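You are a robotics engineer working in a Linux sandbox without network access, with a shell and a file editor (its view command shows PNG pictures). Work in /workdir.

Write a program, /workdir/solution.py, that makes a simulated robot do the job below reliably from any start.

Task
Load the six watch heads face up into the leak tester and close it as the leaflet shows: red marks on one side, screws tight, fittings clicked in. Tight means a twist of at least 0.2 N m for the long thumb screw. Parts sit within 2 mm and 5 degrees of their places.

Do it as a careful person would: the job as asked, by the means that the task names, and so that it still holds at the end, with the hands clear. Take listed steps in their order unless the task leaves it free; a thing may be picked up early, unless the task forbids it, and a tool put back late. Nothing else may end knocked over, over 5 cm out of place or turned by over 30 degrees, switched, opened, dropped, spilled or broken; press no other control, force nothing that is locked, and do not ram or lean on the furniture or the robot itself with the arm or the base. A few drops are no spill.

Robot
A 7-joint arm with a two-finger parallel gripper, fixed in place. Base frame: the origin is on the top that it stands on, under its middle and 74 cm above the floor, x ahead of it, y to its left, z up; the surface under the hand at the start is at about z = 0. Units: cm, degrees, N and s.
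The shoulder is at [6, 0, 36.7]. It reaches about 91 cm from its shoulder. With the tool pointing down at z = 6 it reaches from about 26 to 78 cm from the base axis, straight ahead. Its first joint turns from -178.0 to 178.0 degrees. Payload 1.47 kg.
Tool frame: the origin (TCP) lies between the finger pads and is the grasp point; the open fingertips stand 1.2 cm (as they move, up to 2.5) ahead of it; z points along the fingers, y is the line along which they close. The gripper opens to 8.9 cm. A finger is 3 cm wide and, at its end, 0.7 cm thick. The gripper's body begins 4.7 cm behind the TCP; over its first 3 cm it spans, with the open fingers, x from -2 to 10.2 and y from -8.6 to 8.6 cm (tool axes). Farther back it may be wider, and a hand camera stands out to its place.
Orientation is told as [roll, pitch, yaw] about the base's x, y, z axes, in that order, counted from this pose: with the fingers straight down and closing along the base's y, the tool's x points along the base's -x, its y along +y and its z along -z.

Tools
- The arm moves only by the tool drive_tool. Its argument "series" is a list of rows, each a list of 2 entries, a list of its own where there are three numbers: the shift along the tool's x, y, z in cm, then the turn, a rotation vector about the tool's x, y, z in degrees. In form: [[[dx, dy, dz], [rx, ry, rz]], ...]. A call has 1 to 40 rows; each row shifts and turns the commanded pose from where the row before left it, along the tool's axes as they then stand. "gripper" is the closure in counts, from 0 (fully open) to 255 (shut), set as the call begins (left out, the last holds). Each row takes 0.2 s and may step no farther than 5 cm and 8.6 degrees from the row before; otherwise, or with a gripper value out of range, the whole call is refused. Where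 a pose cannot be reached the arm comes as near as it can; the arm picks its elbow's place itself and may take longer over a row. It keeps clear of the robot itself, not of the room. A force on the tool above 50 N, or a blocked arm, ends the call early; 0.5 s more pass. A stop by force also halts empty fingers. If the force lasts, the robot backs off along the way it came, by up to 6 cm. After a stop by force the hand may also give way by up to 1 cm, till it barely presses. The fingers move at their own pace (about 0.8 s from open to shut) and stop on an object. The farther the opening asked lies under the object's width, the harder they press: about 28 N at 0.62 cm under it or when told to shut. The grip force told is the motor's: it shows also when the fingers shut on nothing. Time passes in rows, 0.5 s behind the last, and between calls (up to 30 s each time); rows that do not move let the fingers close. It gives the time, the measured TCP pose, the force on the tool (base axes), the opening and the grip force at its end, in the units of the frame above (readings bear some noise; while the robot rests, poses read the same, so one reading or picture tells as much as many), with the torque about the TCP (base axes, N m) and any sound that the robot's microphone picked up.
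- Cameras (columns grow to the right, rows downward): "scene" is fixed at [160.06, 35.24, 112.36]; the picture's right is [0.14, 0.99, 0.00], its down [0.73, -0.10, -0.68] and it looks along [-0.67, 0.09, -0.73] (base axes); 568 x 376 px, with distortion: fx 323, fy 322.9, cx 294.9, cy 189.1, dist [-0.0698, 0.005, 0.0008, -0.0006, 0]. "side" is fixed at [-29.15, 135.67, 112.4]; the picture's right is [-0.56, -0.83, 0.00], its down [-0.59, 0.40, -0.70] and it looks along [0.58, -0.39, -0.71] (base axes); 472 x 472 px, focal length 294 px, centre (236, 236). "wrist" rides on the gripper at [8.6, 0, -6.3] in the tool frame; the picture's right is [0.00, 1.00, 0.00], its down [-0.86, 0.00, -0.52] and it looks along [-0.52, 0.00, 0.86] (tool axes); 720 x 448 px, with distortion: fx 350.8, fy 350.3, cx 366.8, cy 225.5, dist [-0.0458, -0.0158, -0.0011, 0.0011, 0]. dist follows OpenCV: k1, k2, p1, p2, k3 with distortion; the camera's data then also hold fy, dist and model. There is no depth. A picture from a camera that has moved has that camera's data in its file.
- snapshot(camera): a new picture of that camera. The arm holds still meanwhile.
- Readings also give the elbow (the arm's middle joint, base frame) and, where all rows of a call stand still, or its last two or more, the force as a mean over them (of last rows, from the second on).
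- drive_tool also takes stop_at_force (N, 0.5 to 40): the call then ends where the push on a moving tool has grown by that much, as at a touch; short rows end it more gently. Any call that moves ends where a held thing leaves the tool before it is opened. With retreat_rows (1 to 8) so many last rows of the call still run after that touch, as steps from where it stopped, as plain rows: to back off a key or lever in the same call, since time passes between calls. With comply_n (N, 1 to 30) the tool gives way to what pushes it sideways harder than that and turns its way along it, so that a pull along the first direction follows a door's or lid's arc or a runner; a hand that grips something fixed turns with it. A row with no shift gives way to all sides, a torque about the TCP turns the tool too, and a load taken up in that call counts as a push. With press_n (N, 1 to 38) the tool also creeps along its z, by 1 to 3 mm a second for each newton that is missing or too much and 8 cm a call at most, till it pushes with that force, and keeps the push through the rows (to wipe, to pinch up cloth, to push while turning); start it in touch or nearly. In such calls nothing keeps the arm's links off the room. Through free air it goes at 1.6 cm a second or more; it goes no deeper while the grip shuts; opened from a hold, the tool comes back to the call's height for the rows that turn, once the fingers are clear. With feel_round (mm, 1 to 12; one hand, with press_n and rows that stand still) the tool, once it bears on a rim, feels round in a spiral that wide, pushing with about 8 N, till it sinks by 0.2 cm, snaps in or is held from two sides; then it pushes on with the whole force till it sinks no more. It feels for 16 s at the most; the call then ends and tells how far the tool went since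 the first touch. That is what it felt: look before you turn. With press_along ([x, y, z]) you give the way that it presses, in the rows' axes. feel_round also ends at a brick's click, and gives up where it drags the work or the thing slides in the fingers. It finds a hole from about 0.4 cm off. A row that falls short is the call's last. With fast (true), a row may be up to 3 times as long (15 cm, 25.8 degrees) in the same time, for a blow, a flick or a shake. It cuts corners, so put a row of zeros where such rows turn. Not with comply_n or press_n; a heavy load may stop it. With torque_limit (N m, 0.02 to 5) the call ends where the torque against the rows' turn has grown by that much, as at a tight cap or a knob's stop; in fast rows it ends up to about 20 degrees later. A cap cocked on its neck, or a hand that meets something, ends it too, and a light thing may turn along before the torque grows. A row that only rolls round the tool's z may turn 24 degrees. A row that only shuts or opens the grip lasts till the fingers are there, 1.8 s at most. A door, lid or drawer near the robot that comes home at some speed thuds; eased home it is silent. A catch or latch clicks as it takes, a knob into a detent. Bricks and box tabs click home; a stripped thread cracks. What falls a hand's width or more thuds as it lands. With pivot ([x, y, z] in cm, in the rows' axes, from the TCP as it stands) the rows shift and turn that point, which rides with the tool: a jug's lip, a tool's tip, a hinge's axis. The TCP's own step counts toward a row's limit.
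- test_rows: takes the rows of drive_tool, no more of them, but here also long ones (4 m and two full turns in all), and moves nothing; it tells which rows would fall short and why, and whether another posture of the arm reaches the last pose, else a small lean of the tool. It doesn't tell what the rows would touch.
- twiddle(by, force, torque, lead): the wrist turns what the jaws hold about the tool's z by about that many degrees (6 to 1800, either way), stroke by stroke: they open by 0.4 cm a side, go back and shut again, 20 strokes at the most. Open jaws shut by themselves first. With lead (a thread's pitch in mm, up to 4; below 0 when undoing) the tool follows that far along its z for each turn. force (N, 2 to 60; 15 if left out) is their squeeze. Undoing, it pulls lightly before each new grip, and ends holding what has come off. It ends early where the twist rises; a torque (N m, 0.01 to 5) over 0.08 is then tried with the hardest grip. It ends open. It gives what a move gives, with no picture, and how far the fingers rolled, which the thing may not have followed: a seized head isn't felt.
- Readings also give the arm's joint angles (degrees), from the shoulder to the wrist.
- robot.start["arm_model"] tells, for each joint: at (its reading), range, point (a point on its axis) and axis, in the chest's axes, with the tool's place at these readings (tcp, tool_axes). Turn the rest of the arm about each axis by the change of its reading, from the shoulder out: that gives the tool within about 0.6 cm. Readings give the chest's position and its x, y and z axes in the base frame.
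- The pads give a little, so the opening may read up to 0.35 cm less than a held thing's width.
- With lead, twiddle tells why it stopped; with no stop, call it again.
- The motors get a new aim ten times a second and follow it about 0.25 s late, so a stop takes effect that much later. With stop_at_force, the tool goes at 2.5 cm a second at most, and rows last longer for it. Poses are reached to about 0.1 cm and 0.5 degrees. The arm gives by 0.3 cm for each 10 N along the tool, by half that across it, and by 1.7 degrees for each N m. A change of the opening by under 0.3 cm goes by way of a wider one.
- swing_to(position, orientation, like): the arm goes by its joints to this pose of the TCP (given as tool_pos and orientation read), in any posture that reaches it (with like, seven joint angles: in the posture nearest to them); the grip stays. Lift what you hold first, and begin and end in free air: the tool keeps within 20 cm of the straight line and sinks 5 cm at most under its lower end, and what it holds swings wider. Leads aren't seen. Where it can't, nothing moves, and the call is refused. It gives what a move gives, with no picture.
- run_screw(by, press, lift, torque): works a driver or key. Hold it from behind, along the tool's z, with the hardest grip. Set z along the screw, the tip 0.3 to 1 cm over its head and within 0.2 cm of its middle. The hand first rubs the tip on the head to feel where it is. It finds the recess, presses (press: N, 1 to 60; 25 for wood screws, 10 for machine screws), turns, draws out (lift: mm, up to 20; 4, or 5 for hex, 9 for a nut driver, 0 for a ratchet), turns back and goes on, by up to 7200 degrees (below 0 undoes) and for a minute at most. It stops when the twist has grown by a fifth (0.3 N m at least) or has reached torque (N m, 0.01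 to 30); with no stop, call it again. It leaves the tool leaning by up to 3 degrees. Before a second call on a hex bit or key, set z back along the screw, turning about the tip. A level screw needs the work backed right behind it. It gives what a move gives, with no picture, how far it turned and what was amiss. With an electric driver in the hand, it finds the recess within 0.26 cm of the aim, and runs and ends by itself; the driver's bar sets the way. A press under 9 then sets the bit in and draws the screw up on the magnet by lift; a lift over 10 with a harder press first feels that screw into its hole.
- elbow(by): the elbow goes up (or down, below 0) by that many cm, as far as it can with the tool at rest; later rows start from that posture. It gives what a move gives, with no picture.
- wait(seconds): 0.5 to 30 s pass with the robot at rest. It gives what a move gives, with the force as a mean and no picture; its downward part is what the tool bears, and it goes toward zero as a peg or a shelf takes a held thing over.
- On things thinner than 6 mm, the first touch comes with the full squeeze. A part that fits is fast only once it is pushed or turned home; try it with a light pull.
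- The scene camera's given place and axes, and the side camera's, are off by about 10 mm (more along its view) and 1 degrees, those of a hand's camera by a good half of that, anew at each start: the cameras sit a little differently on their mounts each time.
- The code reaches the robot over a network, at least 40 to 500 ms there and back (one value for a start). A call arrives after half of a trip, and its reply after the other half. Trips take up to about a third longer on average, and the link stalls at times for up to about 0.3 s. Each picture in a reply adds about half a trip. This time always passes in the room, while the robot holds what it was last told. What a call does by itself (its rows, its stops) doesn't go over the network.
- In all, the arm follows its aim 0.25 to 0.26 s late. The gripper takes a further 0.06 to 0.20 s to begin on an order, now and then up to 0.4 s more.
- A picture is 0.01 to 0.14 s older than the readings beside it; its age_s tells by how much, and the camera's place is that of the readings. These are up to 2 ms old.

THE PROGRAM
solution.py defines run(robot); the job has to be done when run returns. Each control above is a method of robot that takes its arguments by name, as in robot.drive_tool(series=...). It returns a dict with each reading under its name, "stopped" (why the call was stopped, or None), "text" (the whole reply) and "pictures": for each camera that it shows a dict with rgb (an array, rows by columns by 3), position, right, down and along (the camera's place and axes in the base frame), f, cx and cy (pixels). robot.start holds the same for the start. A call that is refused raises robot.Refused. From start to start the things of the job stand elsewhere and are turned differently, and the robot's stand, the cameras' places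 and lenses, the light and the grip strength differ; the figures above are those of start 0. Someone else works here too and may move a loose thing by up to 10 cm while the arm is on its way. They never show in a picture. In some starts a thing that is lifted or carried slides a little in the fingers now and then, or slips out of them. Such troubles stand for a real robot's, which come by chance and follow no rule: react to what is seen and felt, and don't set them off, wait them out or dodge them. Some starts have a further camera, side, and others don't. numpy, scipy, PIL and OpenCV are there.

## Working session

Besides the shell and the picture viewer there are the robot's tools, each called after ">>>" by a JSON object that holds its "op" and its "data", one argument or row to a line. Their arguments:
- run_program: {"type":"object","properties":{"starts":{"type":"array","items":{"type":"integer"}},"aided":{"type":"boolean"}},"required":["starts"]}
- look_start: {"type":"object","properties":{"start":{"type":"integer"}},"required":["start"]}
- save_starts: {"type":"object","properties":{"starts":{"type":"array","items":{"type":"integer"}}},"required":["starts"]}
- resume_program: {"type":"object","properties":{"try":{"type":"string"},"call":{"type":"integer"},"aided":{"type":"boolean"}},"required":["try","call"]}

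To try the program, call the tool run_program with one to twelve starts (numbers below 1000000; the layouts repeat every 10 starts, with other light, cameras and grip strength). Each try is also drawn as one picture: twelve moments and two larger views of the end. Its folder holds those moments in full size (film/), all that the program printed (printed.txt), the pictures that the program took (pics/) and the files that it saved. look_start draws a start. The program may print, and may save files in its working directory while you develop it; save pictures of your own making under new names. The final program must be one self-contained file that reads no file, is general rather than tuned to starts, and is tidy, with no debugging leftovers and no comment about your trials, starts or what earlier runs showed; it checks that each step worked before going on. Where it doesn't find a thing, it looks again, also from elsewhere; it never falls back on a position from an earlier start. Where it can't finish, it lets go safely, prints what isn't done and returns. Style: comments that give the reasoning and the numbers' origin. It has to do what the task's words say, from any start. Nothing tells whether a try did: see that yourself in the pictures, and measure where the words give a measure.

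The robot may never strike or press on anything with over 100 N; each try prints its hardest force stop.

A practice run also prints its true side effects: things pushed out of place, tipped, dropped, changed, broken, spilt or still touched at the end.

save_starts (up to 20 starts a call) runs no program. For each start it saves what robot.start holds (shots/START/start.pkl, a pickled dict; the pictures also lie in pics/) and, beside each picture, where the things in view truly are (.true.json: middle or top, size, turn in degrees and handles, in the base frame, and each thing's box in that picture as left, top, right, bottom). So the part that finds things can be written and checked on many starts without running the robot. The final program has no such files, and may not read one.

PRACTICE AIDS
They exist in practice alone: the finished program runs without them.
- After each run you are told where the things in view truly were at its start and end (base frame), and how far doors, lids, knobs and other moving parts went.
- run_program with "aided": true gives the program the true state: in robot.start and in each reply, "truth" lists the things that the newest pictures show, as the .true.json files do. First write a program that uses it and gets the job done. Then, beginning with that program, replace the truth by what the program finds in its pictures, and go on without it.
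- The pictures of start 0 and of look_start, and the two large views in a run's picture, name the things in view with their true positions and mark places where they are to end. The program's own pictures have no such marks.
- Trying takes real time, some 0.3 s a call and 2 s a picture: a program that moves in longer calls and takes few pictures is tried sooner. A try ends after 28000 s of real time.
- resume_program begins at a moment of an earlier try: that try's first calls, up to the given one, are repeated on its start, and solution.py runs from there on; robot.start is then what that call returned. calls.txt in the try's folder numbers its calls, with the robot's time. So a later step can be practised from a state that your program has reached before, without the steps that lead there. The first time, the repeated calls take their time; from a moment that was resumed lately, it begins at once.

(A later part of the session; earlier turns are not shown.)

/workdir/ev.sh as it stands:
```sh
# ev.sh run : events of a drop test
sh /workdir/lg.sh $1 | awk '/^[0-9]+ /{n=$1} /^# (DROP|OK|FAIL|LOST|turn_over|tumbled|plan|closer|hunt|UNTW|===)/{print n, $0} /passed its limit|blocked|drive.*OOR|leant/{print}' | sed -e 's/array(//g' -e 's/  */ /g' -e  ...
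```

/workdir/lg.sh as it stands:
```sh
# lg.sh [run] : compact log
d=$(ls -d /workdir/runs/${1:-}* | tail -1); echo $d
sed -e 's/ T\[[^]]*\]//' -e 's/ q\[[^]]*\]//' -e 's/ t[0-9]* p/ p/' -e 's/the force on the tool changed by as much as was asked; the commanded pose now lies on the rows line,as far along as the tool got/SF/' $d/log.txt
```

```bash
cd /workdir && sh ev.sh 027_start52 190 | grep -v 'hunt.*\]$' | awk 'NR<=230'
```

```text
 # === STEP 0 finding the tester call 0
22 # === STEP 1 finding the parts call 22
31 # === STEP 2 the lower rack and its three heads call 31
31 # plan watch rack 4.19 [-78.83 47.14 3.78 0. 0. 9.87]
48 # OK watch rack
48 # plan watch head 5.91 [-43.52 63.59 3.78 0. 0. 3.52]
56 # DROP watch head [ 48.94 -42.21 8.42]
58 # LOST watch head
67 # hunt watch head [ 34.09 -33.09 0. ] <[ 45.77 -39.74 -0.03] y-115.0 l1.2 m0.99 n288> <[ 45.77 -39.75 -0.03] y-165.7 l0.3 m0.99 n287> <[ 45.77 -39.74 -0.02] y-99.8 l1.2 m0.98 n289>
72 # closer <[ 45.73 -39.82 -0. ] y-115.0 l0.6 m0.98 n284>
72 # plan watch head 10.20 [-45.06 56.24 2.72 0. 0. 20.08]
90 # OK watch head
90 # plan watch head 6.39 [-47.92 68.43 3.78 0. 0. -2.08]
98 # DROP watch head [ 46.91 -48.16 8.34]
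100 # LOST watch head
108 # hunt watch head [ 31.6 -37.42 0. ] <[ 44.73 -47.25 -0.06] y-0.0 l0.4 m1.00 n214> <[ 44.73 -47.25 -0.06] y0.0 l0.5 m1.00 n213> <[ 44.73 -47.25 -0.06] y0.0 l0.4 m1.00 n213>
114 # closer <[ 44.66 -47.31 -0.08] y-0.0 l0.2 m1.00 n284>
114 # plan watch head 10.63 [-50.74 61.1 2.65 0. 0. 0.72]
119 # LOST watch head
128 # hunt watch head [ 44.63 -47.26 -0.08] <[ 44.67 -47.34 0.02] y-0.0 l0.6 m1.00 n284> <[ 44.67 -47.34 0.02] y-0.0 l0.6 m1.00 n284> <[ 44.67 -47.34 0.02] y0.0 l0.5 m1.00 n284>
133 # closer <[ 44.68 -47.31 -0.02] y-0.0 l0.3 m1.00 n283>
133 # plan watch head 11.43 [-50.73 61.1 2.7 0. 0. -79.27]
154 # OK watch head
154 # plan watch head 7.31 [-39.43 69.4 3.78 0. 0. -0.57]
162 # DROP watch head [ 39.24 -38.7 8.21]
164 # LOST watch head
173 # hunt watch head [ 36.53 -37.41 0. ] <[ 36.55 -37.4 1.52] y-0.0 l0.5 m0.98 n284> <[ 36.55 -37.4 1.52] y-0.0 l0.5 m0.98 n284> <[ 36.55 -37.4 1.52] y-0.0 l0.5 m0.98 n284>
178 # closer <[ 36.56 -37.38 1.46] y-0.0 l0.2 m0.97 n282>
178 # plan watch head 11.10 [-50.73 48.28 4.19 0. 0. 20.73]
200 # OK watch head
200 # === STEP 3 the upper rack and its three heads call 200
200 # === STEP 4 the tube call 200
200 # plan chamber tube 0.00 [-81.89 32.9 6.57 0. 0. 1.89]
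231 # OK chamber tube
231 # === STEP 5 the lid call 231
231 # plan lid 0.69 [-100.2 32.44 4.86 0. 0. 71.39]
253 # OK lid
253 # === STEP 6 putting in the screws call 253
253 # plan thumb screw 0.02 [-32.42 54.2 8.89 0. 0. 2.42]
261 # DROP thumb screw [ 51.49 -28.8 16.98]
263 # LOST thumb screw
271 # hunt thumb screw [ 39.44 -30.43 0. ] <[ 48.81 -27.88 0.97] y-158.1 l85.9 m0.93 n279> <[ 48.81 -27.88 0.97] y-158.2 l86.2 m0.93 n281> <[ 48.74 -27.86 0.62] y-157.1 l78.8 m0.82 n279>
277 # tumbled <[ 48.83 -27.89 1. ] y-158.4 l87.8 m0.86 n269>
277 # plan thumb screw inf [-38.35 47.97 3.03 0. -40. 70. ]
277 # turn_over 200.35 ([ -38.92, 47.9 , 3.18, 0. , 15. , -119.44]), (81.0), [ 21.98, -29.74, 0.92]))
299 # hunt thumb screw [ 21.98 -29.74 0.92] <[ 21.93 -30.14 0.79] y-159.7 l79.2 m0.94 n279> <[ 21.93 -30.14 0.79] y-159.7 l79.2 m0.94 n279> <[ 21.92 -30.14 0.77] y-159.6 l78.9 m0.93 n279>
305 # tumbled <[ 21.92 -30.12 0.8 ] y-159.7 l79.4 m0.94 n276>
305 # plan thumb screw 43.86 [-74.69 33.9 3.72 0. 40. 94.96]
306 # UNTWIST [-93.1, 46.8, -12.7, 114.7, -129.6, -59.2, 13.2]
357 # OK thumb screw
357 # plan thumb screw 0.02 [-29.69 59.11 8.89 0. 0. -0.31]
365 # DROP thumb screw [ 51.15 -33.57 16.96]
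367 # LOST thumb screw
376 # hunt thumb screw [ 28.81 -41.46 0. ] <[ 53.46 -45.35 -0.21] y-0.0 l3.6 m1.00 n19> <[ 51.8 -45.91 1.21] y0.0 l5.7 m1.00 n18> <[ 50.03 -46.4 2.62] y0.1 l7.4 m0.94 n18>
381 # closer <[ 52.56 -44.36 -5.01] y-0.2 l4.7 m0.54 n100>
386 # closer <[ 52.07 -45.78 0.33] y0.1 l4.6 m0.19 n95>
391 # hunt thumb screw [ 38.52 -39.67 0. ] <[ 50.63 -38.36 0.98] y133.0 l87.0 m0.92 n271> <[ 50.67 -38.21 0.47] y136.0 l75.3 m0.69 n287> <[ 50.67 -38.21 0.47] y136.0 l75.3 m0.69 n287>
397 # tumbled <[ 50.68 -38.41 1.03] y133.3 l87.5 m0.94 n269>
397 # plan thumb screw 621.05 [-39.83 51.58 3.11 0. 35. -6.85]
397 # turn_over 184.27 ([-39.95, 52.46, 3.3 , 0. , 0. , 3.26]), (81.0), [ 9.72, -33.56, 0.92]))
416 # hunt thumb screw [ 9.72 -33.56 0.92] <[ 9.66 -33.36 0.87] y16.4 l79.3 m0.93 n280> <[ 9.66 -33.37 0.88] y16.4 l79.2 m0.93 n280> <[ 9.66 -33.37 0.88] y16.5 l79.5 m0.92 n279>
422 # tumbled <[ 9.7 -33.37 0.84] y16.4 l79.2 m0.92 n278>
422 # plan thumb screw 43.42 [-70.91 33.09 3.78 0. 40. -92.72]
424 # UNTWIST [-170.3, -31.9, 123.0, 147.4, -16.2, 34.0, 130.7]
449 # OK thumb screw
449 # plan thumb screw 0.02 [-27.38 64.13 8.89 0. 0. -2.62]
458 # DROP thumb screw [ 63.04 -29.46 17. ]
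460 # LOST thumb screw
469 # hunt thumb screw [ 39.51 -41.13 0. ] <[ 52.93 -50.18 3.18] y-0.0 l1.8 m0.76 n55> <[ 52.89 -50.17 3.2 ] y-0.0 l2.1 m0.76 n55> <[ 53. -50.31 3.14] y-0.0 l1.6 m0.75 n55>
474 # closer <[ 53.58 -51.25 2.82] y-0.0 l2.5 m0.03 n91>
479 # closer <[ 57.34 -46.28 5.07] y0.1 l9.1 m0.05 n93>
484 # hunt thumb screw [ 51.43 -36.89 0. ] <[ 68.55 -35.91 0.1 ] y0.0 l2.4 m0.84 n56> <[ 68.49 -35.96 0.12] y0.0 l1.9 m0.82 n56> <[ 38.2 -35.97 1.21] y-0.0 l1.2 m0.78 n45>
489 # closer <[ 67.78 -36.3 -1.71] y-0.0 l2.6 m0.00 n0>
493 # closer <[ 38.14 -35.74 0.32] y-0.0 l1.5 m1.00 n33>
493 # plan thumb screw 462.16 [-48.24 48.13 8.4 0. 0. 28.23]
498 # LOST thumb screw
506 # hunt thumb screw [ 38.06 -35.9 0.31] <[ 38.3 -27.46 3.11] y-70.7 l30.1 m1.00 n22> <[ 37.54 -35.46 0.39] y-0.3 l6.5 m0.59 n90> <[ 37.59 -35.37 0.4 ] y-0.2 l6.8 m0.58 n92>
510 # tumbled <[ 38.24 -27.31 3.12] y-69.7 l30.2 m0.14 n29>
515 # closer <[ 37.57 -35.45 0.36] y-0.3 l6.3 m1.00 n29>
515 # plan thumb screw 461.22 [-48.23 48.21 8.41 0. 0. -72.04]
519 # LOST thumb screw
528 # hunt thumb screw [ 38.11 -35.96 0.32] <[ 38.4 -29.21 2.41] y-54.0 l14.7 m1.00 n23> <[ 37.4 -35.51 0.41] y-0.1 l7.1 m0.61 n89> <[ 37.47 -35.48 0.4 ] y-0.1 l6.8 m0.60 n88>
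532 # closer <[ 38.42 -29.14 2.36] y-54.0 l14.6 m1.00 n18>
537 # closer <[ 37.42 -35.57 0.38] y-0.1 l6.9 m1.00 n27>
537 # plan thumb screw 468.22 [-48.22 48.23 8.42 0. 0. -21.85]
542 # LOST thumb screw
551 # hunt thumb screw [ 38.13 -35.96 0.33] <[ 36.49 -28.46 3.38] y-36.3 l33.6 m0.83 n29> <[ 35.62 -31.01 3.48] y6.7 l35.7 m0.75 n36> <[ 38.07 -28.1 2.57] y-61.5 l23.8 m1.00 n18>
555 # tumbled <[ 36.36 -28.3 3.41] y-36.3 l33.7 m0.62 n13>
559 # tumbled <[ 35.74 -31.32 3.46] y12.2 l35.0 m0.92 n12>
564 # hunt thumb screw [ 59.03 -37.8 0. ] <[ 67.65 -36.64 1.17] y0.0 l2.5 m0.69 n89> <[ 67.42 -36.7 1.13] y-0.1 l1.0 m0.67 n90> <[ 66.79 -36.38 1.13] y-0.1 l5.8 m0.66 n93>
570 # closer <[ 67.65 -36.64 1.17] y0.0 l2.5 m0.00 n0>
576 # closer <[ 67.19 -45.69 4.45] y-0.3 l13.6 m0.11 n95>
580 # hunt thumb screw [ 9.03 -38.05 0. ] <[ 24.55 -23.21 6.13] y-1.3 l22.4 m0.63 n60> <[ 40.95 -39.62 5.43] y0.0 l1.1 m0.71 n35> <[ 45.51 -39.38 2.78] y-0.0 l4.1 m0.68 n38>
585 # closer <[ 24.53 -23.29 6.89] y-1.2 l19.4 m0.07 n111>
590 # closer <[ 40.62 -39.96 4.89] y0.1 l1.8 m0.10 n102>
594 # hunt thumb screw [ 34.03 -37.92 0. ] <[ 28.68 -39.78 2.68] y-88.8 l14.7 m1.00 n23> <[ 25.72 -41.89 3.05] y9.3 l26.8 m0.75 n36> <[ 30.07 -41.8 3.18] y-0.6 l9.5 m0.57 n107>
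599 # closer <[ 28.58 -39.55 2.25] y-88.8 l14.8 m0.00 n1>
604 # tumbled <[ 25.96 -41.71 2.38] y3.4 l21.6 m0.17 n35>
608 # hunt thumb screw [ 59.09 -49.8 0. ] <[ 54.17 -47.39 6.4 ] y117.9 l142.5 m0.53 n144>
613 # tumbled <[ 54.33 -47.6 6.47] y119.2 l139.6 m0.34 n193>
620 # hunt thumb screw [ 9.09 -50.05 0. ] <[ 39.93 -53.73 4.94] y0.2 l10.5 m0.81 n59> <[ 45.15 -52.91 2.42] y0.1 l3.5 m0.80 n59> <[ 43.79 -53.11 3.05] y0.1 l5.5 m0.80 n59>
624 # closer <[ 39.93 -53.73 4.94] y0.2 l10.5 m0.00 n96>
629 # closer <[ 46.13 -53.06 3.21] y-0.2 l5.0 m0.07 n100>
633 # hunt thumb screw [ 34.09 -49.92 0. ] <[ 27.09 -42.24 2.69] y26.0 l15.3 m0.67 n102> <[ 54.56 -49.85 4.87] y0.9 l17.0 m0.76 n59> <[ 55.68 -49.49 4.1 ] y0.7 l13.9 m0.75 n59>
637 # closer <[ 27.08 -42.13 2.39] y26.0 l14.5 m1.00 n18>
642 # closer <[ 53.71 -50.46 4.82] y1.1 l18.0 m0.02 n95>
642 # FAIL thumb screw a thumb screw is nowhere to be seen part.frame, part.fitted = self.hunt(part.kind, lost.places, part), False ~~~~~~~~~^^^^^^^^^^^^^^^^^^^^^^^^^^^^^^ File "solution.py"
642 # plan thumb screw 0.03 [-25.4 69.24 8.89 0. 0. -4.6 ]
656 # DROP thumb screw [ 61.61 -31.9 20.16]
658 # LOST thumb screw
667 # hunt thumb screw [ 28.59 -30.45 0. ] <[ 51.75 -35.87 0.03] y0.0 l4.4 m0.74 n27> <[ 37.58 -36.81 -0.01] y0.6 l8.1 m0.56 n96> <[ 37.54 -36.56 -0.04] y0.1 l6.5 m0.56 n96>
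673 # closer <[ 52.54 -35.78 1.89] y0.1 l5.0 m0.05 n102>
678 # closer <[ 37.58 -36.81 -0.01] y0.6 l8.1 m0.00 n0>
682 # hunt thumb screw [ 40.74 -33.67 0. ] <[ 60.43 -43.81 1.35] y0.1 l6.0 m0.76 n41> <[ 59.8 -43.75 1.72] y0.1 l7.4 m0.76 n41> <[ 56.97 -43.18 3.78] y-0.1 l14.9 m0.78 n37>
688 # closer <[ 59.63 -46.05 -3.19] y0.6 l19.5 m0.53 n103>
693 # closer <[ 57.33 -43.18 5.03] y-0.1 l13.8 m0.08 n90>
698 # hunt thumb screw [ 54.35 -33.54 0. ] <[ 60.06 -46.46 -0.52] y0.4 l19.0 m0.83 n58> <[ 65.18 -44.83 2.81] y-0.1 l7.8 m0.84 n56> <[ 60.13 -46.44 -0.48] y0.5 l19.0 m0.82 n56>
705 # closer <[ 59.55 -46.22 -2.01] y0.7 l20.9 m0.10 n99>
712 # closer <[ 65.14 -43.64 1.64] y-0.2 l7.7 m0.07 n91>
720 # hunt thumb screw [ 68.61 -29.71 0. ] <[ 63.72 -45.84 3.57] y0.0 l2.5 m0.67 n70> <[ 63.75 -45.78 3.59] y-0.0 l2.4 m0.67 n69> <[ 63.77 -45.76 3.6 ] y-0.0 l2.3 m0.65 n69>
726 # closer <[ 63.68 -45.93 3.38] y0.0 l2.4 m0.02 n99>
733 # closer <[ 68.41 -43.29 3.51] y1.4 l18.3 m0.10 n98>
738 # hunt thumb screw [ 59.03 -37.8 0. ] <[ 66.85 -36.12 1.11] y-0.2 l6.1 m0.71 n92> <[ 66.85 -36.17 1.08] y-0.1 l5.8 m0.70 n91> <[ 66.91 -36.09 1.06] y-0.2 l5.7 m0.70 n89>
745 # closer <[ 66.96 -36.31 0.75] y-0.1 l4.6 m0.00 n0>
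751 # closer <[ 67.77 -45.5 5.46] y0.4 l13.0 m0.08 n97>
753 # UNTWIST [-75.2, -9.1, -10.9, 148.2, 15.9, 30.4, -49.6]
761 # hunt thumb screw [ 9.03 -38.05 0. ] <[ 41.09 -39.77 5.42] y-0.0 l3.0 m0.77 n35> <[ 38.97 -39.89 6.54] y-0.0 l1.0 m0.75 n32> <[ 28.4 -20.23 3.93] y-3.3 l24.6 m0.66 n38>
766 # closer <[ 40.39 -40.23 4.59] y0.1 l3.9 m0.12 n100>
771 # closer <[ 39.24 -41.17 8.4 ] y-0.0 l3.7 m0.16 n102>
776 # hunt thumb screw [ 34.03 -37.92 0. ] <[ 44.27 -54.96 0.14] y55.7 l72.4 m0.74 n270> <[ 44.28 -54.96 0.11] y55.7 l72.2 m0.74 n270> <[ 37. -34.67 0.61] y-0.6 l13.8 m0.70 n90>
781 # tumbled <[ 44.12 -54.99 0.23] y54.7 l73.8 m0.94 n274>
781 # plan thumb screw 40.42 [-49.19 64.78 3.75 0. 40. -76.07]
801 # OK thumb screw
801 # === STEP 7 tightening the screws call 801
827 # plan thumb screw 0.66 [-61.17 46.76 10.51 0. 0. 2.2 ]
851 # LOST thumb screw
859 # hunt thumb screw [ 28.64 -41.35 2.3 ] <[ 28.27 -41.84 2.97] y0.2 l7.0 m0.96 n104> <[ 28.26 -41.84 2.97] y0.2 l7.0 m0.96 n104> <[ 28.25 -41.83 2.97] y0.2 l7.0 m0.96 n104>
863 # closer <[ 28.3 -41.92 2.92] y0.2 l7.3 m0.94 n103>
863 # plan thumb screw 0.00 [-61.09 47.11 10.94 0. 0. 1.27]
923 # LOST thumb screw
933 # UNTWIST [-61.2, 6.8, -1.0, 135.1, 19.5, 25.6, -52.4]
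940 # hunt thumb screw [ 28.64 -41.35 2.3 ] <[ 28.58 -41.58 2.86] y44.7 l4.6 m0.95 n102> <[ 28.5 -41.51 2.86] y33.2 l4.7 m0.95 n100> <[ 28.58 -41.8 2.88] y0.1 l6.1 m0.92 n104>
945 # closer <[ 28.52 -42.11 3. ] y44.8 l8.6 m0.94 n103>
945 # plan thumb screw 0.00 [-60.89 47.21 10.99 0. 0. -4.35]
1021 # LOST thumb screw
1031 # UNTWIST [-55.4, 7.1, -6.5, 134.5, 20.5, 25.3, -52.9]
1039 # hunt thumb screw [ 28.64 -41.35 2.3 ] <[ 26.83 -40.95 2.96] y50.1 l6.2 m0.97 n106> <[ 26.83 -40.96 2.96] y50.6 l6.3 m0.97 n106> <[ 26.9 -40.65 2.92] y0.0 l4.0 m0.98 n103>
1044 # closer <[ 26.87 -40.89 2.95] y50.1 l6.0 m0.98 n100>
1044 # plan thumb screw 0.00 [-62.18 45.65 11. 0. 0. 2.32]
1105 # OK thumb screw
1107 # UNTWIST [-49.8, 15.8, -11.4, 126.8, 5.0, 36.6, -3.5]
1122 # plan thumb screw 0.25 [-61.01 46.94 10.64 0. 0. 1.04]
1143 # OK thumb screw
1155 # plan thumb screw 0.27 [-61.11 46.9 10.63 0. 0. 1.13]
1214 # LOST thumb screw
1228 # hunt thumb screw [ 28.64 -41.35 2.3 ] <[ 28.59 -41.73 2.87] y0.1 l5.6 m0.90 n104> <[ 28.59 -41.73 2.87] y0.1 l5.6 m0.90 n104> <[ 28.59 -41.72 2.87] y0.0 l5.5 m0.90 n104>
1235 # closer <[ 28.51 -41.75 2.86] y0.1 l6.0 m0.94 n103>
1235 # plan thumb screw 0.00 [-60.88 47.23 10.91 0. 0. 0.99]
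1244 # LOST thumb screw
1258 # hunt thumb screw [ 28.98 -41.25 2.82] <[ 28.4 -41.71 2.86] y0.1 l6.8 m0.92 n104> <[ 28.45 -41.75 2.86] y0.2 l6.7 m0.92 n104> <[ 28.46 -41.51 2.83] y0.1 l5.2 m0.92 n104>
1264 # closer <[ 28.44 -41.88 2.93] y0.1 l7.5 m0.95 n103>
1264 # plan thumb screw 0.80 [-60.85 47.19 10.94 0. 0. -79.03]
1271 # LOST thumb screw
1285 # hunt thumb screw [ 29. -41.24 2.85] <[ 28.42 -41.6 2.84] y34.5 l6.1 m0.94 n103> <[ 28.43 -41.71 2.84] y0.1 l6.6 m0.91 n104> <[ 28.42 -41.71 2.85] y0.1 l6.6 m0.91 n104>
1291 # closer <[ 28.45 -41.9 2.93] y34.6 l7.6 m0.96 n102>
1291 # plan thumb screw 11.02 [-60.86 47.19 10.94 0. 0. 55.41]
1341 # OK thumb screw
1356 # FAIL step 7 a screw does not come tight
1356 # === STEP 8 the pump call 1356
1357 # plan hand pump 6.15 [-30.85 71.69 5.72 0. 5. 0.85]
1365 # DROP hand pump [ 54.03 -38.16 15.58]
1367 # LOST hand pump
1375 # hunt hand pump [ 38.01 -35.86 0. ] <[ 49.96 -37.1 1.53] y-167.9 l87.7 m0.82 n330> <[ 49.96 -37.1 1.52] y-167.9 l87.3 m0.81 n330> <[ 49.96 -37.1 1.53] y-167.9 l87.7 m0.81 n330>
1380 # tumbled <[ 49.94 -37.15 1.68] y-168.6 l95.7 m0.81 n318>
1380 # plan hand pump inf [-42.79 55.76 3.34 0. -40. 44.16]
1380 # turn_over 198.91 ([-43.43, 55.17, 3.3 , 0. , 5. , 54.8 ]), (88.0), [ 12.22, -32.78, 1.48]))
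1400 # hunt hand pump [ 12.22 -32.78 1.48] <[ 12.23 -33.01 2.25] y19.3 l94.0 m0.86 n318> <[ 12.23 -33.01 2.26] y19.4 l94.2 m0.86 n318> <[ 12.23 -33.01 2.27] y19.4 l94.2 m0.86 n318>
1406 # tumbled <[ 12.31 -32.97 2.09] y19.3 l94.7 m0.83 n331>
1406 # plan hand pump 56.27 [-71.24 33.2 3.77 -0. 45. -89.41]
1408 # UNTWIST [-171.1, -33.7, 125.9, 145.8, -22.4, 36.2, 136.0]
1416 # LOST hand pump
1426 # hunt hand pump [ 12.23 -32.86 2.09] <[ 12.24 -33. 2.23] y19.5 l94.9 m0.87 n317> <[ 12.24 -33. 2.23] y19.5 l94.9 m0.86 n317> <[ 12.23 -32.98 2.1 ] y19.2 l93.6 m0.85 n319>
1432 # tumbled <[ 12.32 -32.97 2.12] y19.5 l95.1 m0.82 n331>
1432 # plan hand pump inf [-73.86 33.24 3.82 -0. -40. -86.61]
1432 # turn_over 198.12 ([-72.68, 33.21, 3.78, 0. , 0. , -87.78]), (88.0), [ 12.22, -32.78, 1.48]))
1453 # hunt hand pump [ 12.22 -32.78 1.48] <[ 12.3 -32.96 2.11] y19.4 l94.0 m0.87 n319> <[ 12.29 -32.95 2.03] y19.2 l93.1 m0.85 n321> <[ 12.29 -32.95 2.02] y19.2 l93.0 m0.85 n321>
1459 # tumbled <[ 12.34 -32.92 1.99] y19.4 l94.3 m0.80 n331>
1459 # plan hand pump 56.05 [-71.17 33.16 3.7 -0. 45. -89.45]
1461 # UNTWIST [-172.4, -32.6, 127.1, 145.8, -24.5, 37.0, 137.8]
1469 # LOST hand pump
1478 # hunt hand pump [ 12.3 -32.88 1.99] <[ 12.3 -32.99 2.19] y19.4 l94.3 m0.85 n318> <[ 12.31 -33. 2.25] y19.6 l95.0 m0.85 n317> <[ 12.3 -32.98 2.17] y19.4 l94.1 m0.85 n318>
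1484 # tumbled <[ 12.35 -32.95 2.1 ] y19.5 l94.7 m0.81 n331>
1484 # plan hand pump inf [-73.79 33.24 3.83 0. -40. -86.73]
1484 # turn_over 197.84 ([-72.62, 33.21, 3.79, 0. , 0. , -87.89]), (88.0), [ 12.22, -32.78, 1.48]))
1504 # hunt hand pump [ 12.22 -32.78 1.48] <[ 12.37 -32.84 2.21] y19.8 l95.5 m0.87 n317> <[ 12.36 -32.85 2.23] y19.9 l95.5 m0.86 n317> <[ 12.35 -32.88 2.33] y19.9 l95.8 m0.87 n313>
1510 # tumbled <[ 12.44 -32.84 2.18] y19.8 l95.6 m0.80 n331>
1510 # plan hand pump 57.41 [-70.68 33.08 3.72 0. 50. -89.51]
1516 # LOST hand pump
1526 # hunt hand pump [ 12.31 -32.73 2.18] <[ 12.36 -32.86 2.25] y19.7 l95.2 m0.85 n317> <[ 12.37 -32.88 2.33] y19.8 l95.9 m0.85 n317> <[ 12.36 -32.87 2.27] y19.7 l95.3 m0.85 n317>
1532 # tumbled <[ 12.42 -32.86 2.21] y19.9 l95.8 m0.81 n331>
1532 # plan hand pump inf [-73.65 33.14 3.87 0. -40. -86.45]
1532 # turn_over 198.01 ([-72.16, 33.1 , 3.82, 0. , 5. , -87.93]), (88.0), [ 12.22, -32.78, 1.48]))
1553 # hunt hand pump [ 12.22 -32.78 1.48] <[ 12.43 -32.91 2.13] y19.5 l94.6 m0.88 n317> <[ 12.42 -32.9 2.07] y19.4 l93.9 m0.88 n318> <[ 12.43 -32.9 2.1 ] y19.5 l94.5 m0.88 n317>
1559 # tumbled <[ 12.47 -32.9 2.11] y19.6 l95.0 m0.82 n331>
1559 # plan hand pump 56.87 [-70.94 33.17 3.77 -0. 45. -89.46]
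1561 # UNTWIST [-173.5, -31.8, 128.2, 145.6, -26.4, 37.4, 139.1]
1569 # LOST hand pump
1579 # hunt hand pump [ 12.4 -32.79 2.11] <[ 12.41 -32.92 2.14] y19.3 l94.0 m0.87 n319> <[ 12.41 -32.92 2.15] y19.3 l94.1 m0.87 n319> <[ 12.42 -32.94 2.25] y19.6 l95.1 m0.86 n320>
1585 # tumbled <[ 12.47 -32.87 1.98] y19.4 l94.3 m0.79 n332>
1585 # FAIL hand pump the hand pump keeps getting away e 1795, in install _install(self, part, holder, seat, insert); note('OK', part.kind.name) ~~~~~~~~^^^^^^^^^^^^^^^^^^^^^^^^^^^^^^^^^^ Fi
1585 # === STEP 9 the bleed valve call 1585
1586 # plan bleed valve 0.66 [-37.87 58.8 4.7 0. 0. -2.13]
1595 # DROP bleed valve [ 52.47 -35.95 9.36]
1597 # LOST bleed valve
1606 # hunt bleed valve [ 30.95 -35.85 0. ] <[ 44.54 -31.51 0.95] y-156.1 l82.6 m0.96 n53> <[ 27.14 -36.95 0.03] y83.1 l43.7 m0.83 n24> <[ 43.84 -31.96 2.2 ] y-168.6 l150.7 m0.68 n37>
1611 # tumbled <[ 44.61 -31.51 0.62] y-155.8 l82.4 m0.87 n195>
1611 # plan bleed valve inf [-41.07 49.17 3.07 0. -40. 55.31]
1611 # turn_over 696.68 ([-41.61, 48.85, 2.99, 0. , 15. , 55.85]), (88.0), [ 13.66, -32.33, 1.41]))
1616 # LOST bleed valve
1625 # hunt bleed valve [ 44.59 -31.53 0.62] <[ 44.58 -31.53 0.59] y-155.7 l80.2 m0.82 n193> <[ 44.58 -31.54 0.59] y-155.8 l80.3 m0.82 n193> <[ 44.57 -31.53 0.56] y-155.5 l79.6 m0.81 n194>
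1631 # tumbled <[ 44.61 -31.51 0.64] y-155.9 l81.8 m0.84 n195>
1631 # plan bleed valve inf [-41.07 49.18 3.11 0. -40. 55.14]
1631 # turn_over 726.72 ([-41.62, 48.85, 3.03, 0. , 15. , 55.69]), (88.0), [ 13.66, -32.33, 1.41]))
1636 # LOST bleed valve
1645 # hunt bleed valve [ 44.6 -31.57 0.64] <[ 44.59 -31.54 0.72] y-155.7 l80.8 m0.83 n193> <[ 44.58 -31.54 0.69] y-155.4 l79.7 m0.83 n195> <[ 44.58 -31.53 0.66] y-155.4 l79.7 m0.82 n195>
1651 # tumbled <[ 44.6 -31.52 0.71] y-155.7 l81.9 m0.85 n193>
1651 # plan bleed valve inf [-41.09 49.18 3.18 0. -40. 55.42]
1651 # turn_over 762.51 ([-41.64, 48.86, 3.1 , 0. , 15. , 55.98]), (88.0), [ 13.66, -32.33, 1.41]))
1656 # LOST bleed valve
1671 # hunt bleed valve [ 44.62 -31.55 0.71] <[ 44.59 -31.56 0.7 ] y-155.7 l80.0 m0.85 n193> <[ 44.58 -31.56 0.7 ] y-155.6 l79.6 m0.84 n193> <[ 44.59 -31.56 0.71] y-155.7 l80.0 m0.84 n193>
```

```bash
cd /workdir && sh ev.sh 027_start52 170 | grep -v -E 'hunt|closer' | awk '$1>1671' | cut -c1-150 | head -50; echo ------; sh ev.sh 027_start53 150 | grep -v -E 'hunt|closer'  | awk '$1>200' | head -130
```

```text
1679 # tumbled <[ 44.6 -31.51 0.65] y-156.0 l81.6 m0.86 n194>
1679 # plan bleed valve inf [-41.07 49.17 3.12 0. -40. 55.11]
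1679 # turn_over 788.04 ([-41.63, 48.83, 3.05, 0. , 15. , 55.67]), (88.0), [ 13.66, -32.33, 1.41]))
1686 # LOST bleed valve
1696 # UNTWIST [-40.2, 12.2, 0.0, 129.7, 20.9, 27.9, -57.0]
1709 # tumbled <[ 44.61 -31.51 0.62] y-155.8 l82.8 m0.86 n194>
1709 # plan bleed valve inf [-41.08 49.16 3.06 0. -40. 55.23]
1709 # turn_over 800.34 ([-41.44, 48.95, 2.91, 0. , -5. , 55.6 ]), (88.0), [ 18.05, -30.97, 1.41]))
1713 # LOST bleed valve
1728 # tumbled <[ 44.62 -31.5 0.64] y-156.3 l82.9 m0.87 n193>
1728 # plan bleed valve inf [-41.06 49.16 3.08 0. -40. 54.76]
1728 # turn_over 812.92 ([-41.58, 48.85, 3. , 0. , 15. , 55.28]), (88.0), [ 13.66, -32.33, 1.41]))
1733 # LOST bleed valve
1756 # tumbled <[ 44.61 -31.51 0.63] y-156.0 l82.2 m0.86 n193>
1756 # plan bleed valve inf [-41.07 49.17 3.08 0. -40. 55.06]
1756 # turn_over 836.34 ([-41.44, 48.95, 2.93, 0. , -5. , 55.42]), (88.0), [ 18.05, -30.97, 1.41]))
1762 # LOST bleed valve
1772 # UNTWIST [-59.7, 12.8, 19.4, 130.5, 12.6, 26.3, -51.4]
1785 # tumbled <[ 44.64 -31.52 0.67] y-156.0 l82.4 m0.86 n194>
1785 # plan bleed valve inf [-41.06 49.2 3.12 0. -40. 55.01]
1785 # turn_over 857.39 ([-41.59, 48.88, 3.04, 0. , 15. , 55.54]), (88.0), [ 13.66, -32.33, 1.41]))
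1790 # LOST bleed valve
1804 # tumbled <[ 44.63 -31.52 0.65] y-156.3 l83.3 m0.85 n195>
1804 # FAIL bleed valve the bleed valve keeps getting away 1795, in install _install(self, part, holder, seat, insert); note('OK', part.kind.name) ~~~
1804 # === STEP 10 the gauge call 1804
1805 # plan pressure gauge 0.14 [-34.02 65.03 4.78 0. 0. -15.98]
1813 # DROP pressure gauge [ 41.61 -37.13 14.86]
1815 # LOST pressure gauge
1829 # tumbled <[ 41.71 -38.64 0.26] y28.8 l43.1 m0.81 n296>
1829 # plan pressure gauge 458.47 [ -44.09 53.69 3.29 0. 50. -117.11]
1829 # turn_over 467.24 ([-45.33, 53.14, 3.95, 0. , -5. , 54.13]), (48.0), [ -1.58, -31.6 , 0.79]))
1863 # tumbled <[ -1.65 -32.18 0.98] y-6.9 l43.0 m0.77 n323>
1863 # plan pressure gauge 22.43 [-99.57 32.9 4.62 0. 15. -87.35]
1872 # LOST pressure gauge
1896 # tumbled <[ -1.71 -32.52 0.97] y-8.9 l43.1 m0.77 n323>
1896 # plan pressure gauge 27.70 [-98.12 33.32 4.13 0. 45. -90.81]
1896 # turn_over 119.97 ([-100.69, 33.33, 4.67, -0. , -5. , -88.24]), (48.0), [ 14.08, -32.2 , 0.79]))
1927 # tumbled <[ 18.6 -37.15 3.71] y-67.1 l177.3 m0.73 n184>
1927 # plan pressure gauge inf [-71.2 39.77 3.6 0. -40. 4.1 ]
1927 # turn_over 251.79 ([-72.69, 39.61, 3.41, 0. , 55. , 105.58]), (88.0), [ 2.71, -32.37, 2.58]))
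1929 # UNTWIST [-101.0, 69.8, 7.4, 76.1, -147.1, -77.4, 29.6]
1956 # tumbled <[ 2.9 -32.64 3.34] y166.4 l95.4 m0.57 n238>
1956 # plan pressure gauge 55.16 [-102.3 32.46 4.31 0. 50. 88.73]
1957 # UNTWIST [-132.2, 49.3, -5.8, 117.9, -127.6, -61.2, 9.7]
1969 # LOST lid
1990 # plan pressure gauge 55.21 [-102.46 32.41 4.31 0. 50. 90.67]
1992 # UNTWIST [32.3, -22.9, -160.4, 141.5, 46.9, 53.9, -157.0]
2004 # LOST lid
2021 # plan pressure gauge 55.20 [-102.61 32.47 4.31 0. 50. 90.43]
2023 # UNTWIST [16.0, -26.0, -144.9, 142.6, 39.8, 48.7, -151.8]
------
202 # tumbled <[57.29 -8.71 0.98] y0.2 l102.7 m0.91 n75>
207 # tumbled <[54.27 5.32 2.22] y4.9 l119.3 m0.67 n114>
207 # plan watch head inf [ 6.24 50.22 3.43 0. -40. -1.33]
207 # turn_over 145.12 ([ 6.25, 50.09, 3.53, 0. , -35. , -1.33]), (40.00000000000002), [54.92, 5.36, 1.25]))
209 # LOST watch head
224 # tumbled <[55.34 5.45 1.99] y-172.0 l93.3 m1.00 n114>
224 # plan watch head 382.55 [ 6.22 47.5 2.91 0. 60. 1.74]
224 # turn_over 114.24 ([ 6.24, 47.92, 3.42, 0. , 40. , 1.73]), (29.999999999999993), [55.2 , 5.06, 0.97]))
250 # plan watch head 10.64 [ 6.19 48.89 2.68 0. 0. 3.81]
272 # OK watch head
272 # === STEP 3 the upper rack and its three heads call 272
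272 # === STEP 4 the tube call 272
272 # plan chamber tube 0.00 [-13.89 66.01 6.57 0. 0. 3.89]
274 # LOST chamber tube
288 # plan chamber tube 0.00 [-9.23 67.35 6.52 0. 0. -0.77]
312 # OK chamber tube
312 # === STEP 5 the lid call 312
312 # plan lid 34.73 [-7.7 80.97 5.28 0. 30. -3.32]
314 # UNTWIST [-4.4, 71.4, -4.8, 51.5, 3.6, 27.4, 3.1]
336 # OK lid
336 # === STEP 6 putting in the screws call 336
336 # plan thumb screw 0.02 [-28.77 34.17 8.89 0. 0. -1.23]
344 # DROP thumb screw [ 42.36 -15.15 16.92]
346 # LOST thumb screw
360 # tumbled <[ 43.29 -15.75 0.58] y109.3 l82.6 m0.90 n206>
360 # plan thumb screw inf [-16.81 36.9 3.16 0. -40. -63.87]
360 # turn_over 723.92 ([-14.98, 36.22, 3.38, 0. , 10. , -45.69]), (81.0), [ 77.34, -11.67, 0.92]))
365 # LOST thumb screw
377 # tumbled <[ 43.36 -15.77 0.79] y109.6 l84.1 m0.93 n198>
377 # plan thumb screw inf [-16.79 36.94 3.21 0. -40. -63.63]
377 # turn_over 759.17 ([-14.99, 36.26, 3.42, 0. , 10. , -45.43]), (81.0), [ 77.34, -11.67, 0.92]))
382 # LOST thumb screw
395 # tumbled <[ 43.3 -15.72 0.56] y109.4 l82.5 m0.88 n204>
395 # plan thumb screw inf [-16.77 36.9 3.15 -0. -40. -63.87]
395 # turn_over 783.90 ([-14.95, 36.22, 3.37, -0. , 10. , -45.69]), (81.0), [ 77.34, -11.67, 0.92]))
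401 # LOST thumb screw
415 # tumbled <[ 43.32 -15.76 0.73] y109.5 l84.1 m0.94 n195>
415 # plan thumb screw inf [-16.79 36.9 3.15 0. -40. -63.7 ]
415 # turn_over 810.28 ([-16.34, 36.76, 3.27, 0. , 20. , 115.85]), (81.0), [ 69.97, -16.97, 0.92]))
419 # LOST thumb screw
432 # tumbled <[ 43.31 -15.76 0.72] y109.5 l84.2 m0.93 n201>
432 # plan thumb screw inf [-16.79 36.89 3.13 0. -40. -63.73]
432 # turn_over 812.84 ([-14.99, 36.22, 3.34, 0. , 10. , -45.53]), (81.0), [ 77.34, -11.67, 0.92]))
437 # LOST thumb screw
449 # tumbled <[ 43.32 -15.74 0.66] y109.5 l83.7 m0.93 n198>
449 # plan thumb screw inf [-16.78 36.9 3.12 -0. -40. -63.68]
449 # turn_over 842.63 ([-16.32, 36.75, 3.24, 0. , 20. , 115.86]), (81.0), [ 69.97, -16.97, 0.92]))
454 # LOST thumb screw
470 # tumbled <[ 43.33 -15.75 0.76] y109.5 l84.2 m0.94 n203>
470 # plan thumb screw inf [-16.76 36.9 3.16 -0. -40. -63.7 ]
470 # turn_over 844.40 ([-14.85, 36.33, 3.37, 0. , 10. , -65.61]), (81.0), [ 77.34, -11.67, 0.92]))
476 # LOST thumb screw
490 # tumbled <[ 43.33 -15.76 0.73] y109.5 l83.8 m0.94 n199>
490 # plan thumb screw inf [-16.79 36.92 3.18 0. -40. -63.71]
490 # turn_over 870.47 ([-14.88, 36.34, 3.39, 0. , 10. , -65.63]), (81.0), [ 77.34, -11.67, 0.92]))
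495 # LOST thumb screw
508 # tumbled <[ 43.32 -15.74 0.61] y109.4 l82.5 m0.89 n206>
508 # FAIL thumb screw the thumb screw keeps getting away 1795, in install _install(self, part, holder, seat, insert); note('OK', part.kind.name) ~~~~
508 # plan thumb screw 0.03 [-34.07 29.39 8.89 0. 0. 4.07]
517 # DROP thumb screw [ 30.29 -16.66 18.74]
519 # LOST thumb screw
532 # plan thumb screw 458.78 [-12.46 42.11 8.41 0. 0. 2.81]
537 # LOST thumb screw
622 # tumbled <[ 39.62 -10.38 7.85] y171.5 l163.9 m0.47 n120>
628 # plan thumb screw 0.02 [-41.35 24.97 8.89 0. 0. 1.35]
636 # DROP thumb screw [ 27.44 -16.2 16.59]
638 # LOST thumb screw
651 # plan thumb screw 458.35 [-12.49 42.11 8.41 0. 0. 2.4 ]
656 # LOST thumb screw
668 # plan thumb screw 463.16 [-12.46 42.1 8.4 0. 0. 72.79]
674 # LOST thumb screw
698 # plan thumb screw 415.29 [-12.73 41.72 8.93 0.95 6.8 33.02]
704 # LOST thumb screw
749 # UNTWIST [-8.8, 45.1, 3.9, 69.7, 8.8, 52.1, -41.5]
809 # plan thumb screw 5.02 [-51.48 21.32 9.01 0. -5. 1.48]
817 # DROP thumb screw [ 40.19 -20.23 17.09]
819 # LOST thumb screw
833 # tumbled <[ 40.58 -26.5 3.97] y64.6 l114.2 m0.96 n262>
833 # plan thumb screw inf [-28.25 42.66 3. 0. -40. 92.86]
833 # turn_over 214.87 ([-28.38, 42.83, 3.03, -0. , 30. , -97. ]), (81.0), [ 77.34, -11.67, 0.92]))
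838 # LOST thumb screw
852 # tumbled <[ 40.59 -26.5 3.99] y64.7 l114.4 m0.95 n265>
852 # plan thumb screw inf [-28.24 42.66 3.01 0. -40. 92.92]
852 # turn_over 244.78 ([-28.37, 42.83, 3.05, -0. , 30. , -96.95]), (81.0), [ 77.34, -11.67, 0.92]))
857 # LOST thumb screw
871 # tumbled <[ 40.59 -26.5 4.03] y64.6 l114.5 m0.96 n263>
871 # plan thumb screw inf [-28.26 42.66 3.04 0. -40. 92.87]
871 # turn_over 274.54 ([-28.4 , 42.84, 3.08, -0. , 30. , -97. ]), (81.0), [ 77.34, -11.67, 0.92]))
876 # LOST thumb screw
890 # tumbled <[ 40.61 -26.51 4.01] y64.7 l114.3 m0.95 n263>
890 # plan thumb screw inf [-28.24 42.67 3.04 0. -40. 92.94]
890 # turn_over 304.64 ([-28.38, 42.84, 3.07, -0. , 30. , -96.92]), (81.0), [ 77.34, -11.67, 0.92]))
914 # tumbled <[ 77.37 -11.56 1.05] y170.1 l82.2 m0.86 n272>
914 # plan thumb screw 45.13 [-9.12 64.84 3.67 0. 40. -0.8 ]
1004 # LOST thumb screw
1019 # tumbled <[ 51.19 -18.81 0.19] y-149.1 l79.2 m0.92 n279>
1019 # plan thumb screw inf [-28.09 46.11 3.13 0. -40. 48.95]
1019 # turn_over 523.64 ([-28.88, 45.5 , 3.38, 0. , -5. , 69.73]), (81.0), [ 77.34, -11.67, 0.92]))
1041 # tumbled <[ 77.45 -11.27 1.06] y173.3 l82.6 m0.88 n273>
1041 # plan thumb screw 45.45 [-9.23 64.88 3.63 0. 40. 2.56]
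1064 # OK thumb screw
1064 # === STEP 7 tightening the screws call 1064
1064 # === STEP 8 the pump call 1064
1065 # plan hand pump 17.27 [-34.08 16.61 5.9 0. -15. -5.92]
1077 # DROP hand pump [19.68 -9.48 10.13]
1079 # LOST hand pump
1110 # tumbled <[22.26 -7.75 1.62] y179.8 l90.6 m0.76 n276>
1110 # plan hand pump inf [-30.23 15.15 3.65 0. -40. 39.99]
1110 # turn_over 220.35 ([-31.44, 14.84, 3.63, 0. , -20. , 31.2 ]), (88.0), [ 70.39, -14.38, 1.48]))
1118 # LOST hand pump
1131 # tumbled <[22.3 -7.76 1.66] y179.7 l90.9 m0.76 n273>
1131 # plan hand pump inf [-30.16 15.19 3.67 0. -40. 39.82]
1131 # turn_over 249.04 ([-31.2 , 14.94, 3.6 , 0. , -15. , 30.87]), (88.0), [ 70.39, -14.38, 1.48]))
1136 # LOST hand pump
1149 # tumbled <[22.28 -7.75 1.64] y179.8 l90.8 m0.77 n278>
1149 # plan hand pump inf [-30.17 15.17 3.66 0. -40. 39.96]
1149 # turn_over 273.72 ([-31.15, 14.87, 3.68, 0. , -25. , 40.94]), (88.0), [ 70.39, -14.38, 1.48]))
1154 # LOST hand pump
1166 # tumbled <[22.28 -7.77 1.66] y179.6 l90.8 m0.77 n276>
1166 # plan hand pump inf [-30.2 15.18 3.68 0. -40. 39.83]
1166 # turn_over 291.43 ([-31.42, 14.95, 3.6 , 0. , -15. , 21.04]), (88.0), [ 70.39, -14.38, 1.48]))
1199 # tumbled <[ 69.87 -13.97 2. ] y73.8 l95.6 m0.77 n333>
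1199 # plan hand pump inf [ -9.64 65.66 3.66 0. -40. -96.57]
1199 # turn_over 199.65 ([ -8.89, 65.77, 3.62, 0. , 5. , -97.32]), (88.0), [ 74.75, -11.25, 1.48]))
1231 # tumbled <[ 74.8 -10.76 1.68] y173.6 l90.4 m0.82 n332>
1231 # plan hand pump 50.65 [-9.06 65.04 3.68 0. 45. 2.7 ]
1253 # OK hand pump
1253 # === STEP 9 the bleed valve call 1253
1254 # plan bleed valve 0.41 [-18.02 30.53 4.7 0. 0. -11.98]
1263 # DROP bleed valve [51.46 -9.31 20.77]
```

```bash
cd /workdir && for r in 016_start5 018_start20 019_start22 019_start23 023_start41 023_start43 023_start46; do echo "== $r"; sh lg.sh $r | grep -v '^#[T ] *\(spot\|plan\)' | grep -B4 -A0 'SLIP' | cut -c1-260; sh lg.sh $r | grep -A14 SLIP | grep '#T' | head -2; done
```

```text
== 016_start5
211 drive {n7,sf6} p[31.54,-62.29,4.81] o[-0.3,-0.1,113.0] F[-0.7,-0.3,-0.7] w4.41 
212 drive {n1,g255} p[31.39,-62.36,4.86] o[-0.1,-0.1,112.9] F[-2.5,-0.7,0.5] w3.16 
213 drive {n2} p[31.48,-62.17,6.24] o[-0.3,-0.2,113.0] F[-1.3,1.0,-3.7] w3.16 
214 drive {n15} p[37.01,-46.34,12.44] o[-0.3,0.1,112.3] F[2.0,1.8,0.4] w0.01 stopped in row 8: the held thing left the tool; the commanded pose is now the measured one
# SLIP lid [array([ 36.78, -45.13,   0.  ]), array([ 32.76, -58.79,   0.  ])]
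#T blue chamber lid [31.4, -61.1, 2.2] yaw 98.0 tilt 0 z [0.6, 3.8]
== 018_start20
246 drive {n7,sf6} p[85.9,-11.23,5.22] o[-0.1,30.0,167.8] F[-0.4,0.2,-0.6] w4.39 
247 drive {n1,g255} p[85.88,-11.31,5.23] o[-0.1,30.0,167.8] F[0.2,-2.7,0.5] w3.12 
248 drive {n2} p[85.83,-11.16,6.79] o[-0.1,29.9,167.8] F[-0.4,-0.1,-2.9] w3.12 
249 drive {n13} p[68.89,-10.55,12.62] o[0.1,30.1,168.8] F[-1.1,-0.5,-0.9] w0.01 stopped in row 8: the held thing left the tool; the commanded pose is now the measured one
# SLIP lid [array([ 70.48, -10.84,   0.  ]), array([ 86.14, -11.48,   0.  ])]
#T blue chamber lid [85.9, -11.1, 2.2] yaw -180.0 tilt 0 z [0.6, 3.8]
== 019_start22
172 drive {n7,sf6} p[67.38,-44.63,4.22] o[-0.1,15.1,140.0] F[-0.6,0.1,-0.6] w4.56 
173 drive {n1,g255} p[67.43,-44.63,4.26] o[-0.1,15.1,140.0] F[0.0,-0.1,-0.2] w3.83 
174 drive {n2} p[67.36,-44.64,5.7] o[-0.1,15.1,140.0] F[-0.7,-0.1,0.1] w3.83 
175 drive {n15} p[53.85,-44.62,10.84] o[-0.5,15.3,115.6] F[-0.9,-1.1,-0.3] w0.0 stopped in row 8: the held thing left the tool; the commanded pose is now the measured one
# SLIP watch head [array([ 52.93, -44.15,   0.  ]), array([ 66.92, -44.36,   0.  ])]
#T sealed watch head [67.2, -44.5, 1.5] yaw -179.0 tilt 0 z [1.0, 2.1]
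== 019_start23
230 drive {n7,sf6} p[86.06,-10.69,5.4] o[0.0,30.1,169.0] F[-0.9,-0.1,0.1] w4.42 
231 drive {n1,g255} p[86.09,-10.78,5.47] o[0.0,30.2,169.0] F[0.1,-3.0,0.5] w3.15 
232 drive {n2} p[86.05,-10.6,6.94] o[-0.1,30.1,169.0] F[0.7,0.8,-3.1] w3.15 
233 drive {n13} p[69.47,-10.31,13.02] o[0.0,30.3,169.4] F[-0.5,-1.1,-0.7] w0.01 stopped in row 8: the held thing left the tool; the commanded pose is now the measured one
# SLIP lid [array([ 70.76, -10.6 ,   0.  ]), array([ 86.68, -10.97,   0.  ])]
#T blue chamber lid [87.0, -10.9, 2.2] yaw -179.0 tilt 0 z [0.6, 3.8]
== 023_start41
169 drive {n7,sf6} p[66.53,-51.42,4.31] o[-0.2,30.0,140.3] F[0.0,-0.1,0.2] w4.58 
170 drive {n1,g255} p[66.51,-51.42,4.29] o[-0.2,29.9,140.3] F[0.6,0.4,1.0] w3.84 
171 drive {n2} p[66.49,-51.45,5.85] o[-0.2,30.0,140.3] F[0.3,-0.5,-0.9] w3.82 
172 drive {n14} p[47.74,-43.35,10.71] o[0.4,29.5,177.0] F[-2.2,-2.2,-1.0] w0.0 stopped in row 9: the held thing left the tool; the commanded pose is now the measured one
# SLIP watch head [array([ 49.48, -43.72,   0.  ]), array([ 63.07, -50.41,   0.  ])]
#T sealed watch head [55.0, -49.5, 1.1] yaw 75.0 tilt 180 z [0.6, 1.7]
== 023_start43
164 drive {n7,sf6} p[19.83,-1.82,4.3] o[0.2,-19.8,180.0] F[0.1,-0.5,0.7] w4.58 
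165 drive {n1,g255} p[19.8,-1.82,4.29] o[0.2,-19.8,180.0] F[0.1,-1.0,-0.1] w3.8 
166 drive {n2} p[19.74,-1.79,5.74] o[0.2,-19.8,179.9] F[0.1,-0.5,-0.3] w3.8 
167 drive {n21} p[19.65,-1.55,15.11] o[0.3,-19.1,180.0] F[-0.4,-0.3,0.3] w0.02 stopped in row 5: the held thing left the tool; the commanded pose is now the measured one
# SLIP watch head [array([20.15, -1.76,  0.  ])]
#T sealed watch head [19.9, -0.6, 1.5] yaw -26.0 tilt 0 z [1.0, 2.1]
== 023_start46
479 drive {n7,sf6} p[34.83,-9.64,4.66] o[0.1,0.0,120.1] F[0.3,-0.1,-0.5] w3.03 stops so far: 2
480 drive {n1,g255} p[34.88,-9.59,4.65] o[0.0,0.0,120.1] F[0.6,0.5,0.3] w1.75 stops so far: 2
481 drive {n3} p[34.77,-9.56,6.78] o[0.0,0.0,120.1] F[0.4,0.7,0.2] w1.75 stops so far: 2
482 drive {n16} p[50.68,-9.48,21.91] o[-0.2,-0.3,168.3] F[0.2,0.5,0.0] w0.02 heard: thud | stops so far: 2 | stopped in row 12: the held thing left the tool; the commanded pose is now the measured one
# SLIP bleed valve [array([49.92, -9.65,  0.  ]), array([39.9 , -9.95,  0.  ]), array([34.96, -9.6 ,  0.  ])]
#T red bleed valve [40.9, -15.4, 0.9] yaw 14.0 tilt 67 z [-0.5, 2.3]
```

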